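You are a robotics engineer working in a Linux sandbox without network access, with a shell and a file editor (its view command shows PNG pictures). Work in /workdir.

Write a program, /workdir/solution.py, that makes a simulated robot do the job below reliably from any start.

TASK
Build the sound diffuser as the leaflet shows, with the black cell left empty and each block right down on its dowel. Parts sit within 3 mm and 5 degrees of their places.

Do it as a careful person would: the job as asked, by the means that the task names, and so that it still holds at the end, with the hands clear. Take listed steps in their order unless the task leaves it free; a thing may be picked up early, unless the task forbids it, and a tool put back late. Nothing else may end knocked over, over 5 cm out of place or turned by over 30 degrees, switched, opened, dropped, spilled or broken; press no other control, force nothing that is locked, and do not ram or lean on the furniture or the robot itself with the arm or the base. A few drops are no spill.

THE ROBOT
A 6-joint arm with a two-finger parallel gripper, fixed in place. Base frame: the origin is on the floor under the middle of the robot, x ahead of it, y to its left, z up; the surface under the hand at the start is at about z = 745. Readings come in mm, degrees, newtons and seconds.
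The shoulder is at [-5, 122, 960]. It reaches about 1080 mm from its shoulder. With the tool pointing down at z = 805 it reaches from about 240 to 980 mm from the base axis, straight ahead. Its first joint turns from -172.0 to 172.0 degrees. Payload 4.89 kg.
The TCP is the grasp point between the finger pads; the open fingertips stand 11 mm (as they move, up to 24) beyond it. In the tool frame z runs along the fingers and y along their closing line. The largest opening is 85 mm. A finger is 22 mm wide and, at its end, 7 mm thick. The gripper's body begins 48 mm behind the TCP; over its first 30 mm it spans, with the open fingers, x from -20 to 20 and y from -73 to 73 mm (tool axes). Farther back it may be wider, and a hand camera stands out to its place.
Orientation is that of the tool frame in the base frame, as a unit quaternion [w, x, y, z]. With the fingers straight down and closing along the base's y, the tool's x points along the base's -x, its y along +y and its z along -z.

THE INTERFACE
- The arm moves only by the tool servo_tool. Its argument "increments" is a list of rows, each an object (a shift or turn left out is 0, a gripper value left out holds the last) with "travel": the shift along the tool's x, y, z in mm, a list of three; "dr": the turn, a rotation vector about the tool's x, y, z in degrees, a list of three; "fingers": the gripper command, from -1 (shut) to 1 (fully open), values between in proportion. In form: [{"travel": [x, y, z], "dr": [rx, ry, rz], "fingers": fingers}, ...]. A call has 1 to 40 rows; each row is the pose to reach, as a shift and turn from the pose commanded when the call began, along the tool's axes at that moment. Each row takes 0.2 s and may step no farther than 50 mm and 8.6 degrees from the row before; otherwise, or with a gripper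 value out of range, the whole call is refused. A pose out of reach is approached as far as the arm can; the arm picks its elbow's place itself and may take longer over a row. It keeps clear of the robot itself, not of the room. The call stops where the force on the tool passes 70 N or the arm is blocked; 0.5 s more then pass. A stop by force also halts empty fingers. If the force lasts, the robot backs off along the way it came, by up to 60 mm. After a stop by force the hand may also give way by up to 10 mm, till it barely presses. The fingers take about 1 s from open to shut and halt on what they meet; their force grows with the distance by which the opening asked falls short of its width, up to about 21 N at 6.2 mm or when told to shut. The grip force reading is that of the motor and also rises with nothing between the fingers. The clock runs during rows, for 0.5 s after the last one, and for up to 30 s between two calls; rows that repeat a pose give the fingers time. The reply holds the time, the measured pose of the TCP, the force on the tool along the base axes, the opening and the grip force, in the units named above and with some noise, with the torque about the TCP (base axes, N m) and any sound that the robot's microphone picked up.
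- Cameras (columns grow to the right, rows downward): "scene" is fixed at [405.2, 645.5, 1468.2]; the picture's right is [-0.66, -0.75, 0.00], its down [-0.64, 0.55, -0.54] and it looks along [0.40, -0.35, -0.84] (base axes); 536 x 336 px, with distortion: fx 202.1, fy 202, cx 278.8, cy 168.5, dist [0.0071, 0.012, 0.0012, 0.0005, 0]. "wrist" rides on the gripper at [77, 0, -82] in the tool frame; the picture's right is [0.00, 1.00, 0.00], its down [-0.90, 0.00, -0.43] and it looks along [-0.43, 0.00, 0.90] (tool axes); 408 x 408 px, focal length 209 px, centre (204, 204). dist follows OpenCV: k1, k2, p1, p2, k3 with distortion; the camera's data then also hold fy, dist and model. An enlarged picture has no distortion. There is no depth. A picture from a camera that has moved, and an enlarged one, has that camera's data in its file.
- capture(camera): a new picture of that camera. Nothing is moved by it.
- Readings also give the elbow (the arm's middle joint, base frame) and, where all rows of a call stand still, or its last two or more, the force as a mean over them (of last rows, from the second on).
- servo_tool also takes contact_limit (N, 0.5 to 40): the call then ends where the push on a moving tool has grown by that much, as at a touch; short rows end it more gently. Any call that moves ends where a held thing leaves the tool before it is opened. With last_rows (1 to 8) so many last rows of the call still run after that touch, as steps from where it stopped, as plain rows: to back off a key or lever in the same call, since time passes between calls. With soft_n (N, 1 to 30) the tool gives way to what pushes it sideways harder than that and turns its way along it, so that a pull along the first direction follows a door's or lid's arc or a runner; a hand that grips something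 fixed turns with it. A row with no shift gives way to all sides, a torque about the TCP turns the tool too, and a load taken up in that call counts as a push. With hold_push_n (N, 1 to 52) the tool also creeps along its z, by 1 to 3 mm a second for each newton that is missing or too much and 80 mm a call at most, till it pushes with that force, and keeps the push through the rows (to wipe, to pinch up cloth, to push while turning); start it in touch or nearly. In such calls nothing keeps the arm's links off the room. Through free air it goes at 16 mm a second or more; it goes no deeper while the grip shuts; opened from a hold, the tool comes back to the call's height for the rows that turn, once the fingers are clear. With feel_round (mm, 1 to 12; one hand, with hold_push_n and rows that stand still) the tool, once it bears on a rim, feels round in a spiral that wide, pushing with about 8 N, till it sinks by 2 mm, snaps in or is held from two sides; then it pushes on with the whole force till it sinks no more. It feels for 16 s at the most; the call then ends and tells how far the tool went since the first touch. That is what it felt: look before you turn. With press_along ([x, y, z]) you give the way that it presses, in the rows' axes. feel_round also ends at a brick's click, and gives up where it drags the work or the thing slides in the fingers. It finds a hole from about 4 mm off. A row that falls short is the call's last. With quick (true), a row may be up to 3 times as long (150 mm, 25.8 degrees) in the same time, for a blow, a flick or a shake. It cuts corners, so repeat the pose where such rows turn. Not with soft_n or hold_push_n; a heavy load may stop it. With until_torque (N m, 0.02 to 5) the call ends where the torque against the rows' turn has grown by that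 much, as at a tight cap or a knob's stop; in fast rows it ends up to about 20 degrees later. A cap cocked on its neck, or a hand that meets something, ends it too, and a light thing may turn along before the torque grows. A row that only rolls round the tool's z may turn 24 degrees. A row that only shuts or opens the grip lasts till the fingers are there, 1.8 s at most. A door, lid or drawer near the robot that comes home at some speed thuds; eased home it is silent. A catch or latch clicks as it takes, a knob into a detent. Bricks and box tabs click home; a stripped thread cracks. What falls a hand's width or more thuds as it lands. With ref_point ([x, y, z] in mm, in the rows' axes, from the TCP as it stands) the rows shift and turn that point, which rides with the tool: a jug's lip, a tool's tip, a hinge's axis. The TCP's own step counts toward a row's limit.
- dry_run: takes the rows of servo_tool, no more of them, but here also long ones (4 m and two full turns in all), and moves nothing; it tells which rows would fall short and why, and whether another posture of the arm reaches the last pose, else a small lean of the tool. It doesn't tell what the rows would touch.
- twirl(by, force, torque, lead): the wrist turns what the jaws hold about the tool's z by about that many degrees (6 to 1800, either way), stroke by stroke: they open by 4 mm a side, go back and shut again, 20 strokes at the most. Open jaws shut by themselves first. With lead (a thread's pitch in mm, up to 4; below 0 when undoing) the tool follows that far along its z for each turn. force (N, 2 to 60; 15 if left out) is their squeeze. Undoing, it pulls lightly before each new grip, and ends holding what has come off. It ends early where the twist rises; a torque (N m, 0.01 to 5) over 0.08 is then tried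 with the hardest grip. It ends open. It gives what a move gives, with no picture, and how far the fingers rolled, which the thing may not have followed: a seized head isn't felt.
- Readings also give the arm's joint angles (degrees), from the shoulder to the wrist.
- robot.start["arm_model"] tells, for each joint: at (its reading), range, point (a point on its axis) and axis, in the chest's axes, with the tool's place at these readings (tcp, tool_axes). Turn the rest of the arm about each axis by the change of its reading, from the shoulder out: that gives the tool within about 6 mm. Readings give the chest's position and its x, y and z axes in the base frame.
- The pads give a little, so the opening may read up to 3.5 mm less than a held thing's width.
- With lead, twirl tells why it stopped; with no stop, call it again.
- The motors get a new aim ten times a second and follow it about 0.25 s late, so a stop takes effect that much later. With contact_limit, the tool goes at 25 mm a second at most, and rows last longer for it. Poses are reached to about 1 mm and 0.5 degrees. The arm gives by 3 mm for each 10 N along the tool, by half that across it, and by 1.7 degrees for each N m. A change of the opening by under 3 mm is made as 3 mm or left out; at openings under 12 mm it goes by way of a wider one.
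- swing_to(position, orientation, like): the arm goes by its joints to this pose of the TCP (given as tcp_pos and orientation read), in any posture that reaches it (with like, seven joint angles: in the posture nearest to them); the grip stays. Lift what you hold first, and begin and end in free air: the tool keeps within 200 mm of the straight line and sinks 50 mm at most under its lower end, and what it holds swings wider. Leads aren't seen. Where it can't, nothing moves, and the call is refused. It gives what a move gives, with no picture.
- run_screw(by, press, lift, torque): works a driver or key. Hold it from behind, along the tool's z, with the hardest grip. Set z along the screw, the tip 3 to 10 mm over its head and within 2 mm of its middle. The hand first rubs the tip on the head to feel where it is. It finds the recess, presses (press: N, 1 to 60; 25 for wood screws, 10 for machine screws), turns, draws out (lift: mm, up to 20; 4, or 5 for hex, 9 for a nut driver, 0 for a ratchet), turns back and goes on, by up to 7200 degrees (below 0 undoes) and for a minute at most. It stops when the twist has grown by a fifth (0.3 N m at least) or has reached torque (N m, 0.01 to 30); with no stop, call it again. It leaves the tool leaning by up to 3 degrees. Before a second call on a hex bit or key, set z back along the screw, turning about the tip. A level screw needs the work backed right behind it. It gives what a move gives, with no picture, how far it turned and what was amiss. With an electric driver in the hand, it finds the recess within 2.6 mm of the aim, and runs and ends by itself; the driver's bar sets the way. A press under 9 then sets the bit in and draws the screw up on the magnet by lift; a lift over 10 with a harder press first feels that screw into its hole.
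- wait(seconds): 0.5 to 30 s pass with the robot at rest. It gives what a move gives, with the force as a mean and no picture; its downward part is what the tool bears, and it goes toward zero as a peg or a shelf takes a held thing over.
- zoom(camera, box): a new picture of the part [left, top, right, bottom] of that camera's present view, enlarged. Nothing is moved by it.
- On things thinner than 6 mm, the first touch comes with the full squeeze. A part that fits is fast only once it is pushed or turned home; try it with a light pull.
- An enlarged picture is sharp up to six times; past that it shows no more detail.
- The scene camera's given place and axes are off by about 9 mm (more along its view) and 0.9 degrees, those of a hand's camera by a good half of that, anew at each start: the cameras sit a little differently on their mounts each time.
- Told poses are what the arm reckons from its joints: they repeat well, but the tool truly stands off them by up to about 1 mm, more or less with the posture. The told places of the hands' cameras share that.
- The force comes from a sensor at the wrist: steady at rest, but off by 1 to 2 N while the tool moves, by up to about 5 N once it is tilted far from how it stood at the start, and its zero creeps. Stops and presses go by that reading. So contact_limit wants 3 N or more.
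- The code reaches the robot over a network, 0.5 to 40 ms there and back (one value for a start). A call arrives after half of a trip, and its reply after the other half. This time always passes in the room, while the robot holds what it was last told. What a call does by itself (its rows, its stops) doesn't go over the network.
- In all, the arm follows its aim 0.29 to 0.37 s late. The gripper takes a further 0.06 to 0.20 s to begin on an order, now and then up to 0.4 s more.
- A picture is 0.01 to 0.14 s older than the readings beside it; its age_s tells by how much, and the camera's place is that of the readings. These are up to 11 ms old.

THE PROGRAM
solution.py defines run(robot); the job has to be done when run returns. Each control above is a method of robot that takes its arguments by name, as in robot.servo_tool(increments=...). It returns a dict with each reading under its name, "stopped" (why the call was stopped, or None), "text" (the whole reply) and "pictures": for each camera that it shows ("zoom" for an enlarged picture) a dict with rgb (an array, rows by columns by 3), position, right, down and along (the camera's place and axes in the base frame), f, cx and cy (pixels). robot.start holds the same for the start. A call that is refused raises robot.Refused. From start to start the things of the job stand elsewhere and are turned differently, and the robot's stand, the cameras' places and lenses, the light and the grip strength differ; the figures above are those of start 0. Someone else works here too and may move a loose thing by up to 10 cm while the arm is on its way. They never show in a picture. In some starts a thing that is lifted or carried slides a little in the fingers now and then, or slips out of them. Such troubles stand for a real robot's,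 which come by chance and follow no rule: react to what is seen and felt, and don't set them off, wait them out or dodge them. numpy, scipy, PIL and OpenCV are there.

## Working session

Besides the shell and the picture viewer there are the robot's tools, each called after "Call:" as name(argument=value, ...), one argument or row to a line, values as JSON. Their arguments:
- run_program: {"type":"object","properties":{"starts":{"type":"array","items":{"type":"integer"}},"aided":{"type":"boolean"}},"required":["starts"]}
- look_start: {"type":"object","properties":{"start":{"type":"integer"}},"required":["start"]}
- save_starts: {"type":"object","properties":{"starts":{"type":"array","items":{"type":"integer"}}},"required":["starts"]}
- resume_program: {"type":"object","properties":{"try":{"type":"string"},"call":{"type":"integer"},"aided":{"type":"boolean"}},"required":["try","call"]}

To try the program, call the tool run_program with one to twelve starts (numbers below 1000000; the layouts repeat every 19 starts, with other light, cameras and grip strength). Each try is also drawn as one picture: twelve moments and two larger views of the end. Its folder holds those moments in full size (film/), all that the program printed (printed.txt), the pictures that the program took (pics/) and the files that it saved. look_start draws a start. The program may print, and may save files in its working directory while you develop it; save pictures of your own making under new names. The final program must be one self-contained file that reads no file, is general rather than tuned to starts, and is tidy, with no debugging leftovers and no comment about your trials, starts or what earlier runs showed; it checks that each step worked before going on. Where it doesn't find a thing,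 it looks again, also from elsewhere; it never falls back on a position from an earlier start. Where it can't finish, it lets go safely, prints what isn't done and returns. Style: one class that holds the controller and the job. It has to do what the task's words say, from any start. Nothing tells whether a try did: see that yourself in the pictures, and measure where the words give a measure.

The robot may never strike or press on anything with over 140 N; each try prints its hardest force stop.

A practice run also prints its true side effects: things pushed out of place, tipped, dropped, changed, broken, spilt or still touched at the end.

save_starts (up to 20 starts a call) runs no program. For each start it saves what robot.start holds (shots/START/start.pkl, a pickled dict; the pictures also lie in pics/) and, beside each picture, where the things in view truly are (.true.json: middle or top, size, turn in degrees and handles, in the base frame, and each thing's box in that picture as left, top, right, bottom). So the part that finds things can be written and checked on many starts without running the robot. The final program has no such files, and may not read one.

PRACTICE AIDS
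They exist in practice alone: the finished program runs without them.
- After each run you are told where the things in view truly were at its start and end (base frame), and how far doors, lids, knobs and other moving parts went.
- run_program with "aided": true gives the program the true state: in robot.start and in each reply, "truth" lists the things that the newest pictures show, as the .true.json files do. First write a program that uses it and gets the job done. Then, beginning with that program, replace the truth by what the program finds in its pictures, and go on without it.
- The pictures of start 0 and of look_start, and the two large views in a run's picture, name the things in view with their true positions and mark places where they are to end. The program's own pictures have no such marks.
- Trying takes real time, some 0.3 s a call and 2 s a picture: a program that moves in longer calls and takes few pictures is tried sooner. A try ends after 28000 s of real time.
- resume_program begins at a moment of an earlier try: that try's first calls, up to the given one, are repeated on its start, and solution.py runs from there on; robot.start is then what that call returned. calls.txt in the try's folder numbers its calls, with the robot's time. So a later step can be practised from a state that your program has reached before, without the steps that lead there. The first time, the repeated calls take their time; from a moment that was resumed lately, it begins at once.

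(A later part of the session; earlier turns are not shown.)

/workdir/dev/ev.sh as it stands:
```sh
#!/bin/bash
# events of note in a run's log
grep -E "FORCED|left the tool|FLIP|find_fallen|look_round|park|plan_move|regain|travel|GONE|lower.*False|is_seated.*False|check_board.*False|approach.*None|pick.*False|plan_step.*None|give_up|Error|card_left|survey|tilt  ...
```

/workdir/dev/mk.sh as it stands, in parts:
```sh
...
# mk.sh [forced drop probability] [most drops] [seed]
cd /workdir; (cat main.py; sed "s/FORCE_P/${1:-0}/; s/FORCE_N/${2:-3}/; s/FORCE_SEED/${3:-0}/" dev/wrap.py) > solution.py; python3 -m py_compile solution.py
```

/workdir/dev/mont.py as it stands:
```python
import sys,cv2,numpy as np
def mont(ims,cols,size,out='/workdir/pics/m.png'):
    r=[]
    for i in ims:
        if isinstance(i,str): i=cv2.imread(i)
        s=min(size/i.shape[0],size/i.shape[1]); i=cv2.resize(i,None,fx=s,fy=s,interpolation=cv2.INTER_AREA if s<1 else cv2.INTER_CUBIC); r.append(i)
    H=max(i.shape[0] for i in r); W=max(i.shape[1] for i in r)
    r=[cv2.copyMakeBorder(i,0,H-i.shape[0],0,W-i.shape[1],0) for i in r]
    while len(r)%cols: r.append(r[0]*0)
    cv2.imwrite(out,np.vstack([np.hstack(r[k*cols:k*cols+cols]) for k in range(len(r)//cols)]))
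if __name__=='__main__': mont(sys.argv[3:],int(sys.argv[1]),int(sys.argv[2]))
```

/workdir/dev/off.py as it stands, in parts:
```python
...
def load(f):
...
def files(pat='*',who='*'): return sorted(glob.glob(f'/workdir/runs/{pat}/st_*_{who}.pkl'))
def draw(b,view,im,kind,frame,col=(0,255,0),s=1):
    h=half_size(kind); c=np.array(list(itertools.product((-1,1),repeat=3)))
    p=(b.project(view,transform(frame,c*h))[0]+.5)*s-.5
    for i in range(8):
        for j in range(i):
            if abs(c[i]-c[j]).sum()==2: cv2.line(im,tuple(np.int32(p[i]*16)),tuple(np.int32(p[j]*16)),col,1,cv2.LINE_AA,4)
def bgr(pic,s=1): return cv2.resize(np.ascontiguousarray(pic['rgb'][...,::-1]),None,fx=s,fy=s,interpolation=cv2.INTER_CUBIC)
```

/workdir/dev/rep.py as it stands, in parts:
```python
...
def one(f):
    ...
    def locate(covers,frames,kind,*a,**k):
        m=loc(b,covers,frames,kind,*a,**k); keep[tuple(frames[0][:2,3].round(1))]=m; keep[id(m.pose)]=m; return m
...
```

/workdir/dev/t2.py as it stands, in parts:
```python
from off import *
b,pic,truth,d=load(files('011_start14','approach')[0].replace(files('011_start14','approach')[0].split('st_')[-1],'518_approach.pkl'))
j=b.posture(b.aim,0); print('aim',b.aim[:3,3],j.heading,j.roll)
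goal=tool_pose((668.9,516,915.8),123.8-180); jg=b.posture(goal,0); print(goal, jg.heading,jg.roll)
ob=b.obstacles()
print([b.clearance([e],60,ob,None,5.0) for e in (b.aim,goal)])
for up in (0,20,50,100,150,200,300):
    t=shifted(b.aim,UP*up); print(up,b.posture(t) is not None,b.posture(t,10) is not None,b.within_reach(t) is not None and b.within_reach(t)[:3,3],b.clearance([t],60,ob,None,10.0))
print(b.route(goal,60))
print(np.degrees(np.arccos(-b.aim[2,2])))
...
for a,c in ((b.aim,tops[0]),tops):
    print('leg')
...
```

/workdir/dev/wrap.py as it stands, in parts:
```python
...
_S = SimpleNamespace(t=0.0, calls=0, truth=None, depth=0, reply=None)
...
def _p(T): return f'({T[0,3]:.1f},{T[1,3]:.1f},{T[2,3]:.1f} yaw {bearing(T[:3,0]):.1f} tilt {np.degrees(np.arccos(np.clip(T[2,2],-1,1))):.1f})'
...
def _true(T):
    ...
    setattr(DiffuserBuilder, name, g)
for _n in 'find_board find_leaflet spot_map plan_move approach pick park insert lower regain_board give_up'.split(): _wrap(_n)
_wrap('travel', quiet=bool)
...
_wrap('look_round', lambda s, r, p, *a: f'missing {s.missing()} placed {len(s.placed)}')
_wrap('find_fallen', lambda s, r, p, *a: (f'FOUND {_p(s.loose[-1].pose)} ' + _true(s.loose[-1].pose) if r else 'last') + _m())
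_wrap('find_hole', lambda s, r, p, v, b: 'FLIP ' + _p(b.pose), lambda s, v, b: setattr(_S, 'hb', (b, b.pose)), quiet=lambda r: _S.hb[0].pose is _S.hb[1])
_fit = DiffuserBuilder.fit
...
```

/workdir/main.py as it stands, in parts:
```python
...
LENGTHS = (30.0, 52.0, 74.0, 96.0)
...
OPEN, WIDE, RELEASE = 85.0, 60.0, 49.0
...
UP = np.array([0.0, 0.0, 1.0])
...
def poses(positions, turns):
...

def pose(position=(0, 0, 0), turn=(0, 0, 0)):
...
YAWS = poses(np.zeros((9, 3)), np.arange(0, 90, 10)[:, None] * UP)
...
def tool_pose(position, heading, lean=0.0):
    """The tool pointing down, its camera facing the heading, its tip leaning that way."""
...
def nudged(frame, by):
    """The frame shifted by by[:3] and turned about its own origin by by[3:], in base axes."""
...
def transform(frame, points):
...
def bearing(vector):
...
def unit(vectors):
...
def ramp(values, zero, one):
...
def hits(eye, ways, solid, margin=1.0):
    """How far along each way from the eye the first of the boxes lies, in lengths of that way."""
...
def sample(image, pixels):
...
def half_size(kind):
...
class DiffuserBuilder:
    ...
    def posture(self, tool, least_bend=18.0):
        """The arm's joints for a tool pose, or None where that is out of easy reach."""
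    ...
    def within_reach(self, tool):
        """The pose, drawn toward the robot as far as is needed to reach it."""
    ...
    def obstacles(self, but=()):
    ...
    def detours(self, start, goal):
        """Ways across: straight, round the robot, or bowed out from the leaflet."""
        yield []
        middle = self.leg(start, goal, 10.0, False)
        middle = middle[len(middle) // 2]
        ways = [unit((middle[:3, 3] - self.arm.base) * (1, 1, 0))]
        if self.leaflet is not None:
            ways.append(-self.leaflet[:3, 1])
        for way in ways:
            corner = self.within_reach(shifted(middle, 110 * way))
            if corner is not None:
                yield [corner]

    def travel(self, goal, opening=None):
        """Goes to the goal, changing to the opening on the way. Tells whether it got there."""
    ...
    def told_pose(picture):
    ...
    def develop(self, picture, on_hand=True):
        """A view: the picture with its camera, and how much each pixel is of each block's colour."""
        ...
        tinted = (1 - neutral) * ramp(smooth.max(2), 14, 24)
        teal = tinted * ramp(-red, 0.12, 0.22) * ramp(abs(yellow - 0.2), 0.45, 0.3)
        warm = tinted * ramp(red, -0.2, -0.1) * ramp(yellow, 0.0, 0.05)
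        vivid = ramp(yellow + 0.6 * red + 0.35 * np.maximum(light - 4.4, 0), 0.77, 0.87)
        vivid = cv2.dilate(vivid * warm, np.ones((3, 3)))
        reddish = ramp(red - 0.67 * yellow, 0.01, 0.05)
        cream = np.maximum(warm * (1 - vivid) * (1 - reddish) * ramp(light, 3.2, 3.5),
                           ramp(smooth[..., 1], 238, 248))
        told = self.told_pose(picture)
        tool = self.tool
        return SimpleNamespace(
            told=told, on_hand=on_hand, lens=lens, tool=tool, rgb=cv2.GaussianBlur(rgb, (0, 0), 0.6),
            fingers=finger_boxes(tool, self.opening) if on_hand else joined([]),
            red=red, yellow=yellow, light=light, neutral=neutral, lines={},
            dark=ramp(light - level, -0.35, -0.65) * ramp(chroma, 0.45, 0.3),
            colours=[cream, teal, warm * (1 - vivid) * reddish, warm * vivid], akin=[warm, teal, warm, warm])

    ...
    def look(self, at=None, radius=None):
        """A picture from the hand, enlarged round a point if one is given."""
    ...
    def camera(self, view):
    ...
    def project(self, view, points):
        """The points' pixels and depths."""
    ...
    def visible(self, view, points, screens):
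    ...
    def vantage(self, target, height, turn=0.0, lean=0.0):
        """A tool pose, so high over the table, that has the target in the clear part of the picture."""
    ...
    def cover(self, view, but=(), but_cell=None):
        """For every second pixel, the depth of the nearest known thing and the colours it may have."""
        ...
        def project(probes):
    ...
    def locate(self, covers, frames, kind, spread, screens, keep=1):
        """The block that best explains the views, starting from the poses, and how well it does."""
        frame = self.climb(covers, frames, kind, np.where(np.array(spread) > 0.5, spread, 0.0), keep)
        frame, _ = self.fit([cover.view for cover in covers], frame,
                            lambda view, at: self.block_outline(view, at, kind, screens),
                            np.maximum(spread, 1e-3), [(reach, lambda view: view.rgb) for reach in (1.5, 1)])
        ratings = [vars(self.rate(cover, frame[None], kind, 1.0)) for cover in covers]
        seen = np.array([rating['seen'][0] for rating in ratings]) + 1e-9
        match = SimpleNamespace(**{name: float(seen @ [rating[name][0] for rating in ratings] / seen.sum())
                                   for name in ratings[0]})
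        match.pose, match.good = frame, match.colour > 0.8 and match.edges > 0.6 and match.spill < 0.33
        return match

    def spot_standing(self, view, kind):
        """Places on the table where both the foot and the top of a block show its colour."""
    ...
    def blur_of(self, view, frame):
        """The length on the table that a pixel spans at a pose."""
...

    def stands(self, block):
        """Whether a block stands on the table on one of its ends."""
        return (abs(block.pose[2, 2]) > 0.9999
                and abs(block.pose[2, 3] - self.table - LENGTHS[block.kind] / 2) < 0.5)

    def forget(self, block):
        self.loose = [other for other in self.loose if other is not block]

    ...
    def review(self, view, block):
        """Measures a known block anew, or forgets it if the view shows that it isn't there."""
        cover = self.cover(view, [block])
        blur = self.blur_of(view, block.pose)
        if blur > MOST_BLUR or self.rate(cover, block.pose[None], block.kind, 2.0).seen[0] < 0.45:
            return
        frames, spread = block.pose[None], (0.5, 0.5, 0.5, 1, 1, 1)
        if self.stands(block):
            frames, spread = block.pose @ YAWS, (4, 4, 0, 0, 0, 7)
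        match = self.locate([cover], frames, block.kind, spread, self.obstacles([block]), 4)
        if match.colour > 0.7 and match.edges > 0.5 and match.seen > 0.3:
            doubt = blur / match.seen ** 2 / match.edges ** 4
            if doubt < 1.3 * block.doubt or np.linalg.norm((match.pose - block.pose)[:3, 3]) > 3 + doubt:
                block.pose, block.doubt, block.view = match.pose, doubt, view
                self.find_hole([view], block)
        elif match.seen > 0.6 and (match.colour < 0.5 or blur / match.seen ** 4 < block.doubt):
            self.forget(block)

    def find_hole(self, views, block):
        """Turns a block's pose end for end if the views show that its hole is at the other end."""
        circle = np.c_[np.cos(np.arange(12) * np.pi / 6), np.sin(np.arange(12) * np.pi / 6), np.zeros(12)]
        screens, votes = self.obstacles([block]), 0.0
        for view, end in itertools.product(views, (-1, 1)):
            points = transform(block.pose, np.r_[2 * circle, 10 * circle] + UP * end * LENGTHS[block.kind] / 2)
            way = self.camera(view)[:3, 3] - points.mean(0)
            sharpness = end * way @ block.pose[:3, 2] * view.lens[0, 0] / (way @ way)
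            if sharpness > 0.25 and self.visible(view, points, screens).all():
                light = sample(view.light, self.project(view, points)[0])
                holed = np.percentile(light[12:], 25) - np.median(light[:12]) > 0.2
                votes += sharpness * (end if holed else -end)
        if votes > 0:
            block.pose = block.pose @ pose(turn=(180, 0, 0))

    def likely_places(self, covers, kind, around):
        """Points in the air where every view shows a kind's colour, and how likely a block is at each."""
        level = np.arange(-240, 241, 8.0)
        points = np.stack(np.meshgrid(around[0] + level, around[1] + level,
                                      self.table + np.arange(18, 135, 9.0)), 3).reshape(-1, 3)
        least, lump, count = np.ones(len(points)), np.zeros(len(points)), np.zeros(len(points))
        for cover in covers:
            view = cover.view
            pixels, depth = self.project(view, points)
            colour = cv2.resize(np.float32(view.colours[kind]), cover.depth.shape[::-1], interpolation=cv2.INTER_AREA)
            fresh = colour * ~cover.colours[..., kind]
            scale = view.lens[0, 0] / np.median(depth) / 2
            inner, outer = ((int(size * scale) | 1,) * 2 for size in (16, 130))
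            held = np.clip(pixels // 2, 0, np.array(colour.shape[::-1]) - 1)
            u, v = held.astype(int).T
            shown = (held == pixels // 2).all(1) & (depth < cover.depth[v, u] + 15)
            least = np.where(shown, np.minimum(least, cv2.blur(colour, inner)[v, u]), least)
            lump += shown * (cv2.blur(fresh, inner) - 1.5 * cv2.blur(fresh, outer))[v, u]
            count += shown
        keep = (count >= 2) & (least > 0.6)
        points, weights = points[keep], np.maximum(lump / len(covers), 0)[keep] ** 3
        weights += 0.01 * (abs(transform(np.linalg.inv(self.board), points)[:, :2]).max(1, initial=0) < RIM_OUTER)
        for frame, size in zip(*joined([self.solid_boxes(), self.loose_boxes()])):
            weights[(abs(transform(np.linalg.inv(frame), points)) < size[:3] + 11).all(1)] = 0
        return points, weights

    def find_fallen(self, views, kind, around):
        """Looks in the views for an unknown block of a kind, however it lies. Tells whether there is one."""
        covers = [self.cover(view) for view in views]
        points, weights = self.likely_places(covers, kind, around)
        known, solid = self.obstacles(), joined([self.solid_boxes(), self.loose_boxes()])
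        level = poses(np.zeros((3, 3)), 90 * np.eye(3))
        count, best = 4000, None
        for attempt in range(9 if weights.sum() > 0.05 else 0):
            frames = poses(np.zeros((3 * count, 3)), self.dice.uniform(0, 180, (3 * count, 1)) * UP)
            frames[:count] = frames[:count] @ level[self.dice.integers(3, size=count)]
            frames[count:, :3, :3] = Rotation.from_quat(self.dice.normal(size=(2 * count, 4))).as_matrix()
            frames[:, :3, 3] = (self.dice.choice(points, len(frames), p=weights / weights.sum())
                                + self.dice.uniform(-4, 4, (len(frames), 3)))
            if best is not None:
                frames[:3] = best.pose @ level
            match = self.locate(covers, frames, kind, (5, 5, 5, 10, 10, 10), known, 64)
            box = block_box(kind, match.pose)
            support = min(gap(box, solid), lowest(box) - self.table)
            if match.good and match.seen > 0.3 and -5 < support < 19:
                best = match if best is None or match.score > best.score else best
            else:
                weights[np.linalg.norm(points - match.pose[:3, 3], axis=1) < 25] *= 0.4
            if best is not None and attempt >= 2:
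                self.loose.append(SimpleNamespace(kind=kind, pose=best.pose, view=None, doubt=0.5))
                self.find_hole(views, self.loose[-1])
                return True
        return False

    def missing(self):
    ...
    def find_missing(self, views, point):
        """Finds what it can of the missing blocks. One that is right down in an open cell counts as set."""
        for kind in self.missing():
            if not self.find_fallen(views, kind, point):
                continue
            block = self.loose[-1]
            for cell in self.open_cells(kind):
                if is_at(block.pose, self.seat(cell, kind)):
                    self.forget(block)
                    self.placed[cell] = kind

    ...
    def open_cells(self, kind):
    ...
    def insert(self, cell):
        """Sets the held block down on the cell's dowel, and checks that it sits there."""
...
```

View /workdir/pics/m.png

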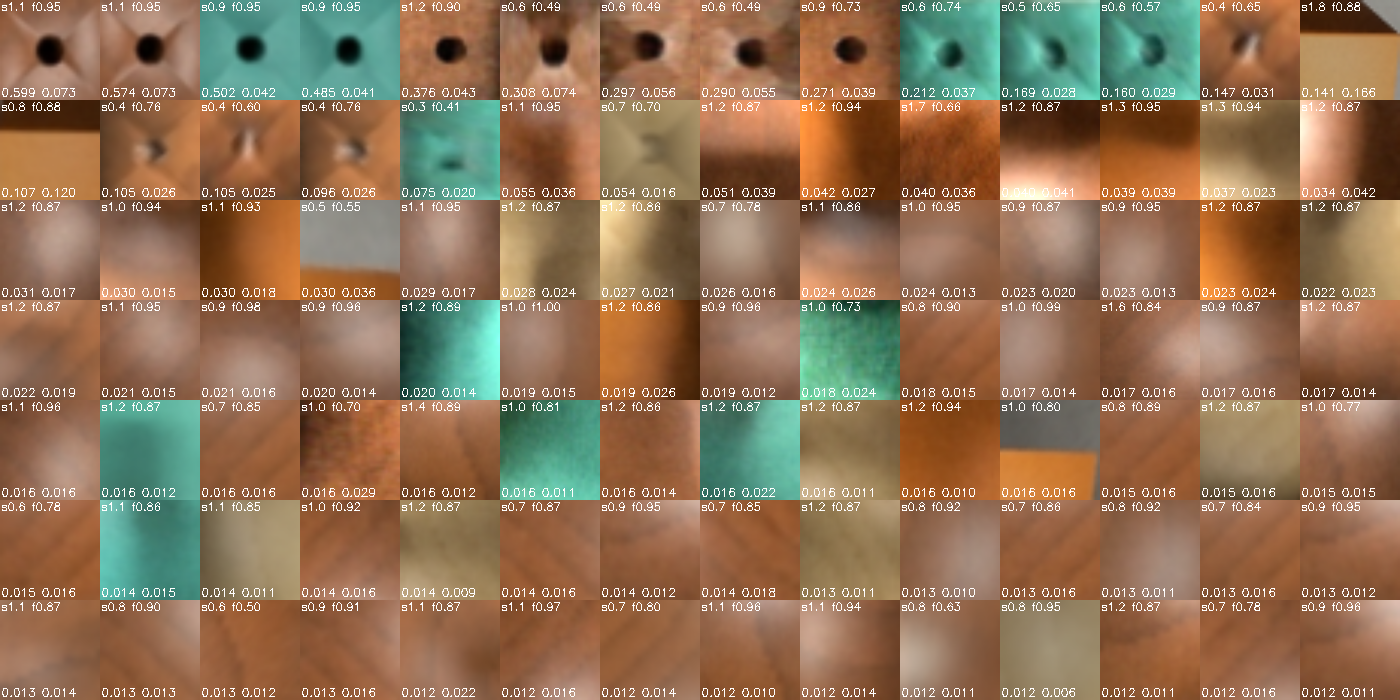

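```bash
cd /workdir; python3 - <<'EOF'
s=open('main.py').read()
def rep(a,b,n=1):
    global s
    assert s.count(a)==n,(s.count(a),a)
    s=s.replace(a,b)
i=s.index("    def find_hole(self, views, block):"); j=s.index("    def likely_places(")
s=s[:i]+'''    def find_hole(self, views, block):
        """Turns a block's pose end for end if its hole is at the other end. Tells whether the views tell."""
        x, y = np.meshgrid(*[np.arange(-16.0, 17)] * 2)
        radius = np.hypot(x, y)
        screens, votes = self.obstacles([block]), 0.0
        for view, end in itertools.product(views, (-1, 1)):
            face = transform(block.pose, np.stack([x, y, np.full_like(x, end * LENGTHS[block.kind] / 2)], 2))
            way = self.camera(view)[:3, 3] - face[16, 16]
            sharpness = end * way @ block.pose[:3, 2] * view.lens[0, 0] / (way @ way)
            if sharpness < 0.3 or not self.visible(view, face[6::10, 6::10].reshape(-1, 3), screens).all():
                continue
            light = sample(view.light, self.project(view, face)[0])
            spots = (cv2.GaussianBlur(light, (0, 0), 1.2) - cv2.GaussianBlur(light, (0, 0), 3.0)) ** 2
            middle, ring = np.sqrt([spots[radius < 5.5].mean(), spots[abs(radius - 10.5) < 1.5].mean()])
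            if middle > 0.02 + 1.8 * ring:
                votes += 2 * end * sharpness
            elif sharpness > 0.6 and middle < 0.04:
                votes -= end * sharpness
        if votes > 0:
            block.pose = block.pose @ pose(turn=(180, 0, 0))
        return votes != 0

    def inspect_end(self, block):
        """Looks as squarely as it can at an end of a fallen block, to tell which end has the hole."""
        screens, options = self.obstacles([block]), []
        for end, aside, lean, height in itertools.product((-1, 1), (0, -40, 40), (35, 18, 0), (140, 200)):
            normal = end * block.pose[:3, 2]
            face = block.pose[:3, 3] + normal * LENGTHS[block.kind] / 2
            goal = self.vantage(face, height, bearing(-normal) + aside - bearing(face - self.arm.base), lean)
            if goal is not None:
                eye = (goal @ self.mount)[:3, 3]
                if unit(eye - face) @ normal > 0.3 and hits(eye, (face - eye)[None], screens, 10.0)[0] > 1:
                    options.append((unit(eye - face) @ normal, face, goal))
        for _, face, goal in sorted(options, key=lambda option: -option[0])[:12]:
            if self.travel(goal, WIDE) and self.find_hole([self.look(face, 80)], block):
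                return

'''+s[j:]
i=s.index("    def stands(self, block):"); j=s.index("    def forget(self, block):")
s=s[:i]+'''    def laid_flat(self, kind, frame):
        """The pose with a face right on the table, if it is nearly so, and which of its axes is upright."""
        upright = abs(frame[2, :3]) > np.cos(np.radians(3))
        if upright.any():
            drop = self.table + half_size(kind) @ upright - frame[2, 3]
            tilt = np.cross(frame[:3, :3] @ (upright * frame[2, :3]), UP)
            if abs(drop) < 2.5:
                return nudged(frame, np.r_[UP * drop, np.degrees(tilt)]), upright
        return frame, None

'''+s[j:]
rep('''        frames, spread = block.pose[None], (0.5, 0.5, 0.5, 1, 1, 1)
        if self.stands(block):
            frames, spread = block.pose @ YAWS, (4, 4, 0, 0, 0, 7)
        match = self.locate([cover], frames, block.kind, spread, self.obstacles([block]), 4)
        if match.colour > 0.7 and match.edges > 0.5 and match.seen > 0.3:
''','''        frame, upright = self.laid_flat(block.kind, block.pose)
        frames, spread = frame[None], (0.5, 0.5, 0.5, 1, 1, 1)
        if upright is not None:
            frames = frame @ poses(np.zeros((9, 3)), np.arange(-40, 41, 10)[:, None] * upright)
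            spread = np.r_[4 * ~upright, 7 * upright]
        match = self.locate([cover], frames, block.kind, spread, self.obstacles([block]), 4)
        if match.colour * match.edges > 0.45 and match.spill < 0.4 and match.seen > 0.3:
''')
rep("match.pose, match.good = frame, match.colour > 0.8 and match.edges > 0.6 and match.spill < 0.33",
    "match.pose = frame\n        match.good = match.colour > 0.8 and match.edges - match.spill / 2 > 0.6 and match.spill < 0.33")
rep('''        told = self.told_pose(picture)
        tool = self.tool
''','''        brownish = np.maximum(warm, ramp(smooth.max(2), 30, 18))
        told, tool = self.told_pose(picture), self.tool
''')
rep("akin=[warm, teal, warm, warm])","akin=[warm, teal, brownish, warm])")
rep('''        """Looks in the views for an unknown block of a kind, however it lies. Tells whether there is one."""''',
    '''        """Looks in the views for an unknown block of a kind, however it lies. Returns its pose, or None."""''')
rep("if match.good and match.seen > 0.3 and -5 < support < 19:","if match.good and match.seen > 0.3 and match.edges > 0.68 and -5 < support < 19:")
rep('''                self.loose.append(SimpleNamespace(kind=kind, pose=best.pose, view=None, doubt=0.5))
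                self.find_hole(views, self.loose[-1])
                return True
        return False
''','''                return best.pose
        return None
''')
rep('''            if not self.find_fallen(views, kind, point):
                continue
            block = self.loose[-1]
            for cell in self.open_cells(kind):
''','''            frame = self.find_fallen(views, kind, point)
            if frame is None:
                continue
            block = SimpleNamespace(kind=kind, pose=frame, view=None, doubt=0.5)
            self.loose.append(block)
            if not self.find_hole(views, block):
                self.inspect_end(block)
            for cell in self.open_cells(kind):
''')
rep('''        """Ways across: straight, round the robot, or bowed out from the leaflet."""
        yield []
''','''        """Ways across: straight, with the hand upright, round the robot, or bowed out from the leaflet."""
        yield []
        corners = [self.within_reach(tool_pose(end[:3, 3], self.posture(end).heading)) for end in (start, goal)]
        if corners[0] is not None and corners[1] is not None:
            yield corners
''')
rep('''        ways = [unit((middle[:3, 3] - self.arm.base) * (1, 1, 0))]
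        if self.leaflet is not None:
            ways.append(-self.leaflet[:3, 1])
''','''        outward = (middle[:3, 3] - self.arm.base) * (1, 1, 0)
        ways = [unit(outward)] if np.linalg.norm(outward) < 600 else []
        if self.leaflet is not None:
            ways.append(-self.leaflet[:3, 1])
''')
open('main.py','w').write(s)
w=open('dev/wrap.py').read()
w=w.replace("""(f'FOUND {_p(s.loose[-1].pose)} ' + _true(s.loose[-1].pose) if r else 'last')""","""('FOUND ' + _true(r) if r is not None else 'last')""")
w=w.replace("park insert lower","park inspect_end insert lower")
w=w.replace("""quiet=lambda r: _S.hb[0].pose is _S.hb[1])""","""quiet=lambda r: _S.hb[0].pose is _S.hb[1] and _S.hb[0].view is not None)""").replace("""lambda s, r, p, v, b: 'FLIP ' + _p(b.pose)""","""lambda s, r, p, v, b: ('KEEP ' if b.pose is _S.hb[1] else 'FLIP ') + str(b.pose[:3, 2])""")
open('dev/wrap.py','w').write(w)
EOF
cd dev; python3 t2.py | sed -n '14,15p' | cut -c1-100; OMP_NUM_THREADS=1 python3 rep.py '011*' 60; ./ev.sh ../runs/011_start14 300 | head -3;  sed -n 1,45p ../runs/011_start14/log.txt | cut -c1-200
```

```text
[array([[  0.25,  -0.85,   0.46, 617.3 ],
       [ -0.43,  -0.52,  -0.74, 598.36],
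383 views 83.28492069244385 Counter({'n': 3071, 'added': 1})
added 011_start5 214_look_round 3 [1156.  138.  793.] 401.4 blur 2.6 seen 0.69 col 1.00 edg 0.64 sp 0.01
[ 43 88.1] survey () -> 11 views leaflet (885.6,143.0,745.8 yaw -91.3 tilt 0.0) spots 83 missing [1]
[ 43 88.1] measure_card -> None card_left -339.5 
[ 45 91.8] see_blocks (view) -> None n=13 (was 14) fresh 3 GONE k3(678.5,55.8,793.8 yaw -178.3 tilt 0.0) 
[  2    5.1] find_board () -> True  cpu 1.0
[  4    7.3]  spot_map (view) -> map[[[2, 1, 0, -1], [2, 3, 0, 2], [1, 1, 3, 3], [1, 0, 2, 0]] doubt 0.009]  cpu 0.0
[  5    7.3]  spot_map (view) -> map[[[2, 1, 0, -1], [2, 3, 0, 2], [1, 1, 3, 3], [1, 0, 2, 0]] doubt 0.012]  cpu 0.0
[  5    7.3] find_leaflet () -> map[[[2, 1, 0, -1], [2, 3, 0, 2], [1, 1, 3, 3], [1, 0, 2, 0]] doubt 0.012]  cpu 0.1
[ 21   34.0] calibrate () -> True mount [ 3.37  1.11  3.65 -0.34 -0.58 -0.18] board (669.8,319.0,745.8 yaw 10.1 tilt 0.0) black (0, 3) cpu 0.5
[ 23   39.7]  see_blocks (view) -> None n=8 (was 0) fresh 8  cpu 0.4
[ 25   43.2]  see_blocks (view) -> None n=13 (was 8) fresh 5  cpu 0.6
[ 27   47.1]  see_blocks (view) -> None n=14 (was 13) fresh 5  cpu 0.6
[ 29   50.4]  see_blocks (view) -> None n=14 (was 14) fresh 2  cpu 0.5
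[ 31   56.7]  see_blocks (view) -> None n=14 (was 14) fresh 2  cpu 0.5
[ 33   61.0]  see_blocks (view) -> None n=14 (was 14) fresh 5  cpu 0.5
[ 35   66.5]  see_blocks (view) -> None n=14 (was 14) fresh 6  cpu 0.7
[ 37   71.1]  see_blocks (view) -> None n=14 (was 14) fresh 1  cpu 0.6
[ 39   75.8]  see_blocks (view) -> None n=14 (was 14) fresh 3  cpu 0.5
[ 41   82.5]  see_blocks (view) -> None n=14 (was 14) fresh 4  cpu 0.6
[ 43   88.1]  see_blocks (view) -> None n=14 (was 14) fresh 3  cpu 0.6
[ 43   88.1] survey () -> 11 views leaflet (885.6,143.0,745.8 yaw -91.3 tilt 0.0) spots 83 missing [1]
      k0 (566.5,504.5,760.8 yaw 13.8 tilt 0.0) doubt 2.7 true short d=[-0.52 -1.53 -0.76] dyaw=1.2 tilt=0
      k2 (603.3,565.7,782.8 yaw -7.3 tilt 0.0) doubt 2.1 true long d=[-0.29 -1.73 -0.76] dyaw=0.3 tilt=0
      k1 (715.4,464.8,771.8 yaw 89.0 tilt 0.0) doubt 3.4 true medium d=[-1.41 -0.81 -0.76] dyaw=0.0 tilt=0
      k1 (726.8,592.9,771.8 yaw 54.9 tilt 0.0) doubt 4.1 true medium d=[-0.76 -0.87 -0.76] dyaw=0.1 tilt=0
      k2 (619.6,666.4,782.8 yaw 151.2 tilt 0.0) doubt 3.8 true long d=[-1.61 -1.42 -0.76] dyaw=2.8 tilt=0
      k2 (791.6,482.1,782.8 yaw 1.4 tilt 0.0) doubt 3.0 true long d=[-0.55 -1.13 -0.76] dyaw=-0.4 tilt=0
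      k3 (845.0,645.3,793.8 yaw 109.6 tilt 0.0) doubt 4.0 true longest d=[-1.96 -1.28 -0.76] dyaw=0.4 tilt=0
      k0 (821.5,244.7,760.8 yaw 97.7 tilt 0.0) doubt 4.0 true short d=[-1.54 -0.74 -0.76] dyaw=1.3 tilt=0
      k0 (611.2,157.1,760.8 yaw 71.8 tilt 0.0) doubt 2.9 true short d=[-0.23 -0.07 -0.76] dyaw=2.2 tilt=0
      k1 (506.5,47.5,771.8 yaw 134.0 tilt 0.0) doubt 2.5 true medium d=[-1.54 -0.52 -0.76] dyaw=-0.0 tilt=0
      k3 (678.5,55.8,793.8 yaw -178.3 tilt 0.0) doubt 3.8 true longest d=[-1.5   0.24 -0.76] dyaw=0.3 tilt=0
      k3 (778.3,90.8,793.8 yaw 22.7 tilt 0.0) doubt 5.0 true longest d=[-1.31  0.23 -0.76] dyaw=-0.7 tilt=0
      k0 (847.1,157.7,760.8 yaw 98.6 tilt 0.0) doubt 4.4 true short d=[-0.14 -0.7  -0.76] dyaw=0.4 tilt=0
      k2 (670.8,-26.2,782.8 yaw 5.8 tilt 0.0) doubt 2.9 true long d=[-0.83  0.16 -0.76] dyaw=0.2 tilt=0 cpu 7.2
[ 43   88.1] measure_card  -> None card_left -339.5 cpu 0.0
[ 43   88.1] plan_step ((0,2)) -> grasp[k0 for (0, 2) at (611.2,157.1,760.8 yaw 71.8 tilt 0.0) tool (611.2,157.1,776.3 yaw -108.2 tilt 180.0) lean 0 hold 22 open 60.0 cost -11]  cpu 0.1
[ 45   91.8]  see_blocks (view) -> None n=13 (was 14) fresh 3  GONE k3(678.5,55.8,793.8 yaw -178.3 tilt 0.0) cpu 0.5
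[ 47   94.4]  TRUTH new short diffuser block [567. 103. 760.] yaw 66.0 tilt 0
[ 47   94.4]  see_blocks (view) -> None n=13 (was 13) fresh 1  GONE k0(612.0,157.7,760.8 yaw 73.6 tilt 0.0) cpu 0.4
[ 47   94.4] approach  -> None  cpu 1.0
[ 56  110.5]  check_board (4 views,3.00) -> True change [ 0.92 -0.39  0.03 -0.02] share 1.00 cpu 0.1
[ 56  110.5]  see_blocks (view) -> None n=13 (was 13) fresh 3  cpu 0.5
[ 56  110.5]  see_blocks (view) -> None n=13 (was 13) fresh 2  cpu 0.5
[ 56  110.5]  see_blocks (view) -> None n=13 (was 13) fresh 3  cpu 0.5
[ 56  110.5]  see_blocks (view) -> None n=13 (was 13) fresh 1  cpu 0.5
[ 56  110.5]  find_fallen (4 views,1,[611.23 157.07 765.76]) -> False last [seen 0.76 col 0.97 edg 0.75 spill 0.00] cpu 0.1
[ 56  110.5]  find_fallen (4 views,3,[611.23 157.07 765.76]) -> True FOUND (608.1,-90.5,788.0 yaw -72.8 tilt 81.3) true long d=[61.91 64.5  -5.97] dyaw=-11.2 tilt=0 [seen 0.47 col 0.98 edg 0.61 spill 
[ 56  110.5] look_round ([611.23 157.07 760.76],240) -> None missing [1] placed 0 cpu 5.3
```

```bash
cd /workdir/dev; cat > t3.py <<'EOF'
from off import *
from mont import mont
ims=[]
for f in files('011_start14','survey'):
    b,pic,truth,d=load(f); v=b.develop(pic); im=bgr(pic,1)
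    t=[t for t in truth if np.linalg.norm(t.pose[:2,3]-(922,522))<15]
    if t:
        t=t[0]; c=b.cover(v); m=b.locate([c],t.pose[None],t.kind,(1,1,0,0,0,1),b.obstacles()); draw(b,v,im,1,t.pose)
        print(f[-14:],'blur %.1f'%b.blur_of(v,t.pose),{n:round(float(x),2) for n,x in vars(m).items() if n!='pose'},b.spot_standing(v,1).round().tolist())
    ims.append(im)
mont(ims,4,380)
EOF
python3 t3.py
```

```text
023_survey.pkl blur 3.3 {'score': 0.04, 'seen': 0.03, 'colour': 1.0, 'edges': 0.73, 'spill': 0.0, 'good': 1.0} [[715.0, 463.0, 772.0], [727.0, 595.0, 772.0], [922.0, 511.0, 772.0]]
025_survey.pkl blur 5.4 {'score': 1.23, 'seen': 0.69, 'colour': 1.0, 'edges': 0.88, 'spill': 0.0, 'good': 1.0} [[718.0, 466.0, 772.0], [928.0, 523.0, 772.0], [505.0, 46.0, 772.0], [736.0, 592.0, 772.0], [1006.0, 88.0, 772.0], [940.0, 118.0, 772.0]]
027_survey.pkl blur 6.0 {'score': 0.06, 'seen': 0.0, 'colour': 0.0, 'edges': 0.73, 'spill': 0.0, 'good': 0.0} [[505.0, 49.0, 772.0], [718.0, 466.0, 772.0], [922.0, 526.0, 772.0], [991.0, 115.0, 772.0]]
029_survey.pkl blur 9.0 {'score': 0.0, 'seen': 0.0, 'colour': 0.0, 'edges': 0.0, 'spill': 0.0, 'good': 0.0} [[508.0, 46.0, 772.0], [925.0, 511.0, 772.0], [952.0, 139.0, 772.0], [1024.0, 124.0, 772.0]]
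031_survey.pkl blur 4.7 {'score': 1.13, 'seen': 0.82, 'colour': 1.0, 'edges': 0.72, 'spill': 0.0, 'good': 1.0} [[715.0, 463.0, 772.0], [730.0, 592.0, 772.0], [919.0, 526.0, 772.0]]
033_survey.pkl blur 2.6 {'score': 1.24, 'seen': 0.76, 'colour': 0.94, 'edges': 0.88, 'spill': 0.0, 'good': 1.0} [[715.0, 466.0, 772.0], [727.0, 595.0, 772.0], [925.0, 523.0, 772.0]]
035_survey.pkl blur 3.9 {'score': 0.0, 'seen': 0.0, 'colour': 0.0, 'edges': 0.0, 'spill': 0.0, 'good': 0.0} [[505.0, 49.0, 772.0], [1183.0, 220.0, 772.0]]
037_survey.pkl blur 7.2 {'score': 0.0, 'seen': 0.0, 'colour': 0.0, 'edges': 0.0, 'spill': 0.0, 'good': 0.0} [[721.0, 463.0, 772.0], [505.0, 46.0, 772.0], [733.0, 592.0, 772.0], [937.0, 520.0, 772.0]]
039_survey.pkl blur 3.8 {'score': 1.35, 'seen': 0.91, 'colour': 1.0, 'edges': 0.78, 'spill': 0.0, 'good': 1.0} [[928.0, 520.0, 772.0], [715.0, 463.0, 772.0], [730.0, 592.0, 772.0]]
041_survey.pkl blur 7.9 {'score': 0.0, 'seen': 0.0, 'colour': 0.0, 'edges': 0.0, 'spill': 0.0, 'good': 0.0} [[508.0, 49.0, 772.0]]
043_survey.pkl blur 3.2 {'score': 1.04, 'seen': 0.56, 'colour': 0.96, 'edges': 0.95, 'spill': 0.0, 'good': 1.0} [[715.0, 466.0, 772.0], [727.0, 595.0, 772.0], [925.0, 526.0, 772.0], [970.0, 265.0, 772.0]]
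```

View /workdir/pics/m.png

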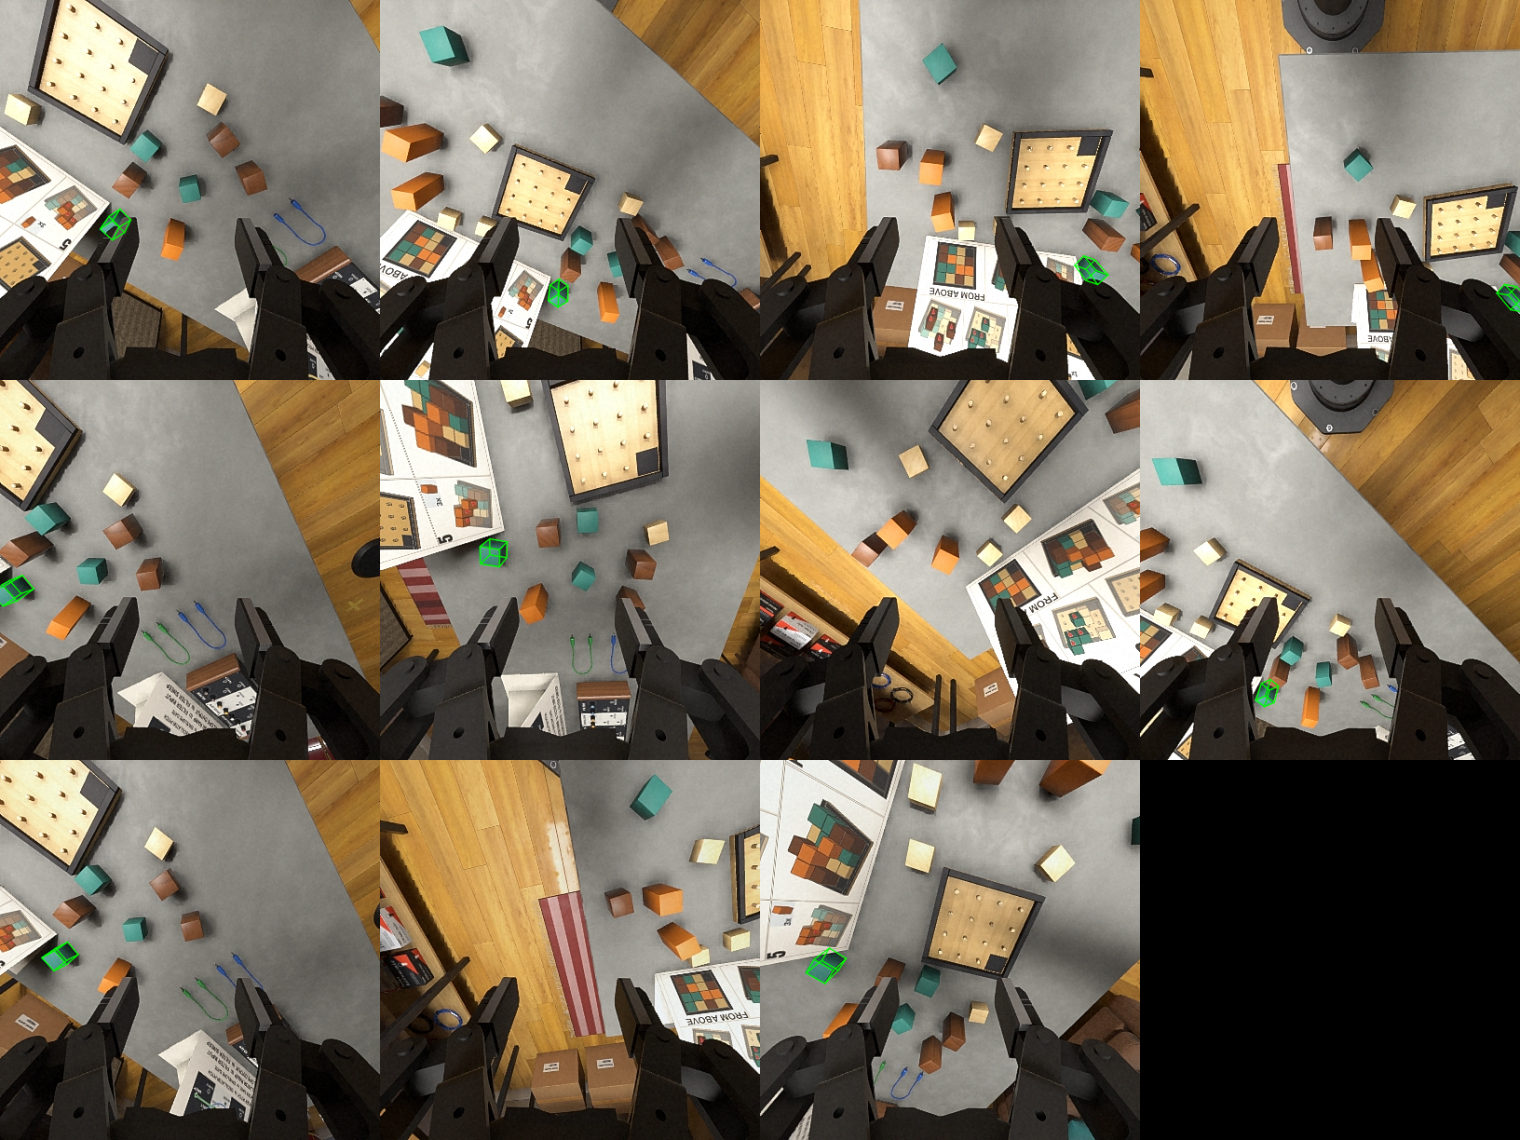

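```bash
cd /workdir; python3 - <<'EOF'
import json,glob,numpy as np
for s in range(19):
    T={}
    for f in glob.glob(f'shots/{s}/pics/*.true.json')+glob.glob(f'shots/{s}/*.true.json'):
        d=json.load(open(f))
        d=d if isinstance(d,list) else d.get('things',d)
        for t in d: T[(t['name'],tuple(t.get('centre',t.get('top'))))]=t
    bl=np.array([k[1] for k in T if 'diffuser block' in k[0]]); bd=[k[1] for k in T if 'board' in k[0]]
    print(s,'board',bd[:1],'rmax %.0f'%np.hypot(*bl[:,:2].T).max(),[(k[0][:22],t['size'],int(np.linalg.norm(bl[:,:2]-k[1][:2],axis=1).min())) for k,t in T.items() if 'diffuser block' not in k[0] and 'board' not in k[0]])
EOF
```

```text
0 board [(808.0, 323.0, 759.0)] rmax 1018 []
1 board [(571.0, 265.0, 759.0)] rmax 903 []
2 board [(759.0, 258.0, 759.0)] rmax 998 []
3 board [(740.0, 263.0, 759.0)] rmax 1039 []
4 board [(659.0, 224.0, 759.0)] rmax 889 []
5 board [(758.0, -118.0, 759.0)] rmax 1009 []
6 board [(554.0, -456.0, 759.0)] rmax 875 []
7 board [(758.0, 303.0, 759.0)] rmax 992 []
8 board [(594.0, 254.0, 759.0)] rmax 1007 []
9 board [(614.0, 322.0, 759.0)] rmax 958 []
10 board [(676.0, 290.0, 759.0)] rmax 935 []
11 board [(644.0, 306.0, 759.0)] rmax 967 []
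12 board [(575.0, -529.0, 759.0)] rmax 910 []
13 board [(670.0, 283.0, 759.0)] rmax 906 []
14 board [(669.0, 318.0, 759.0)] rmax 1061 []
15 board [(260.0, 629.0, 759.0)] rmax 989 []
16 board [(603.0, 414.0, 759.0)] rmax 952 []
17 board [(716.0, 275.0, 759.0)] rmax 974 []
18 board [(655.0, 251.0, 759.0)] rmax 940 []
```

```bash
cd /workdir; ls shots/0 shots/0/pics; python3 - <<'EOF'
import sys,glob,cv2; sys.path.insert(0,'dev')
from mont import mont
mont([glob.glob(f'shots/{s}/pics/*scene.png')[0] for s in range(19)],4,480)
EOF
```

```text
shots/0:
pics
start.pkl

shots/0/pics:
000_scene.json
000_scene.png
000_scene.true.json
000_wrist.json
000_wrist.png
000_wrist.true.json
```

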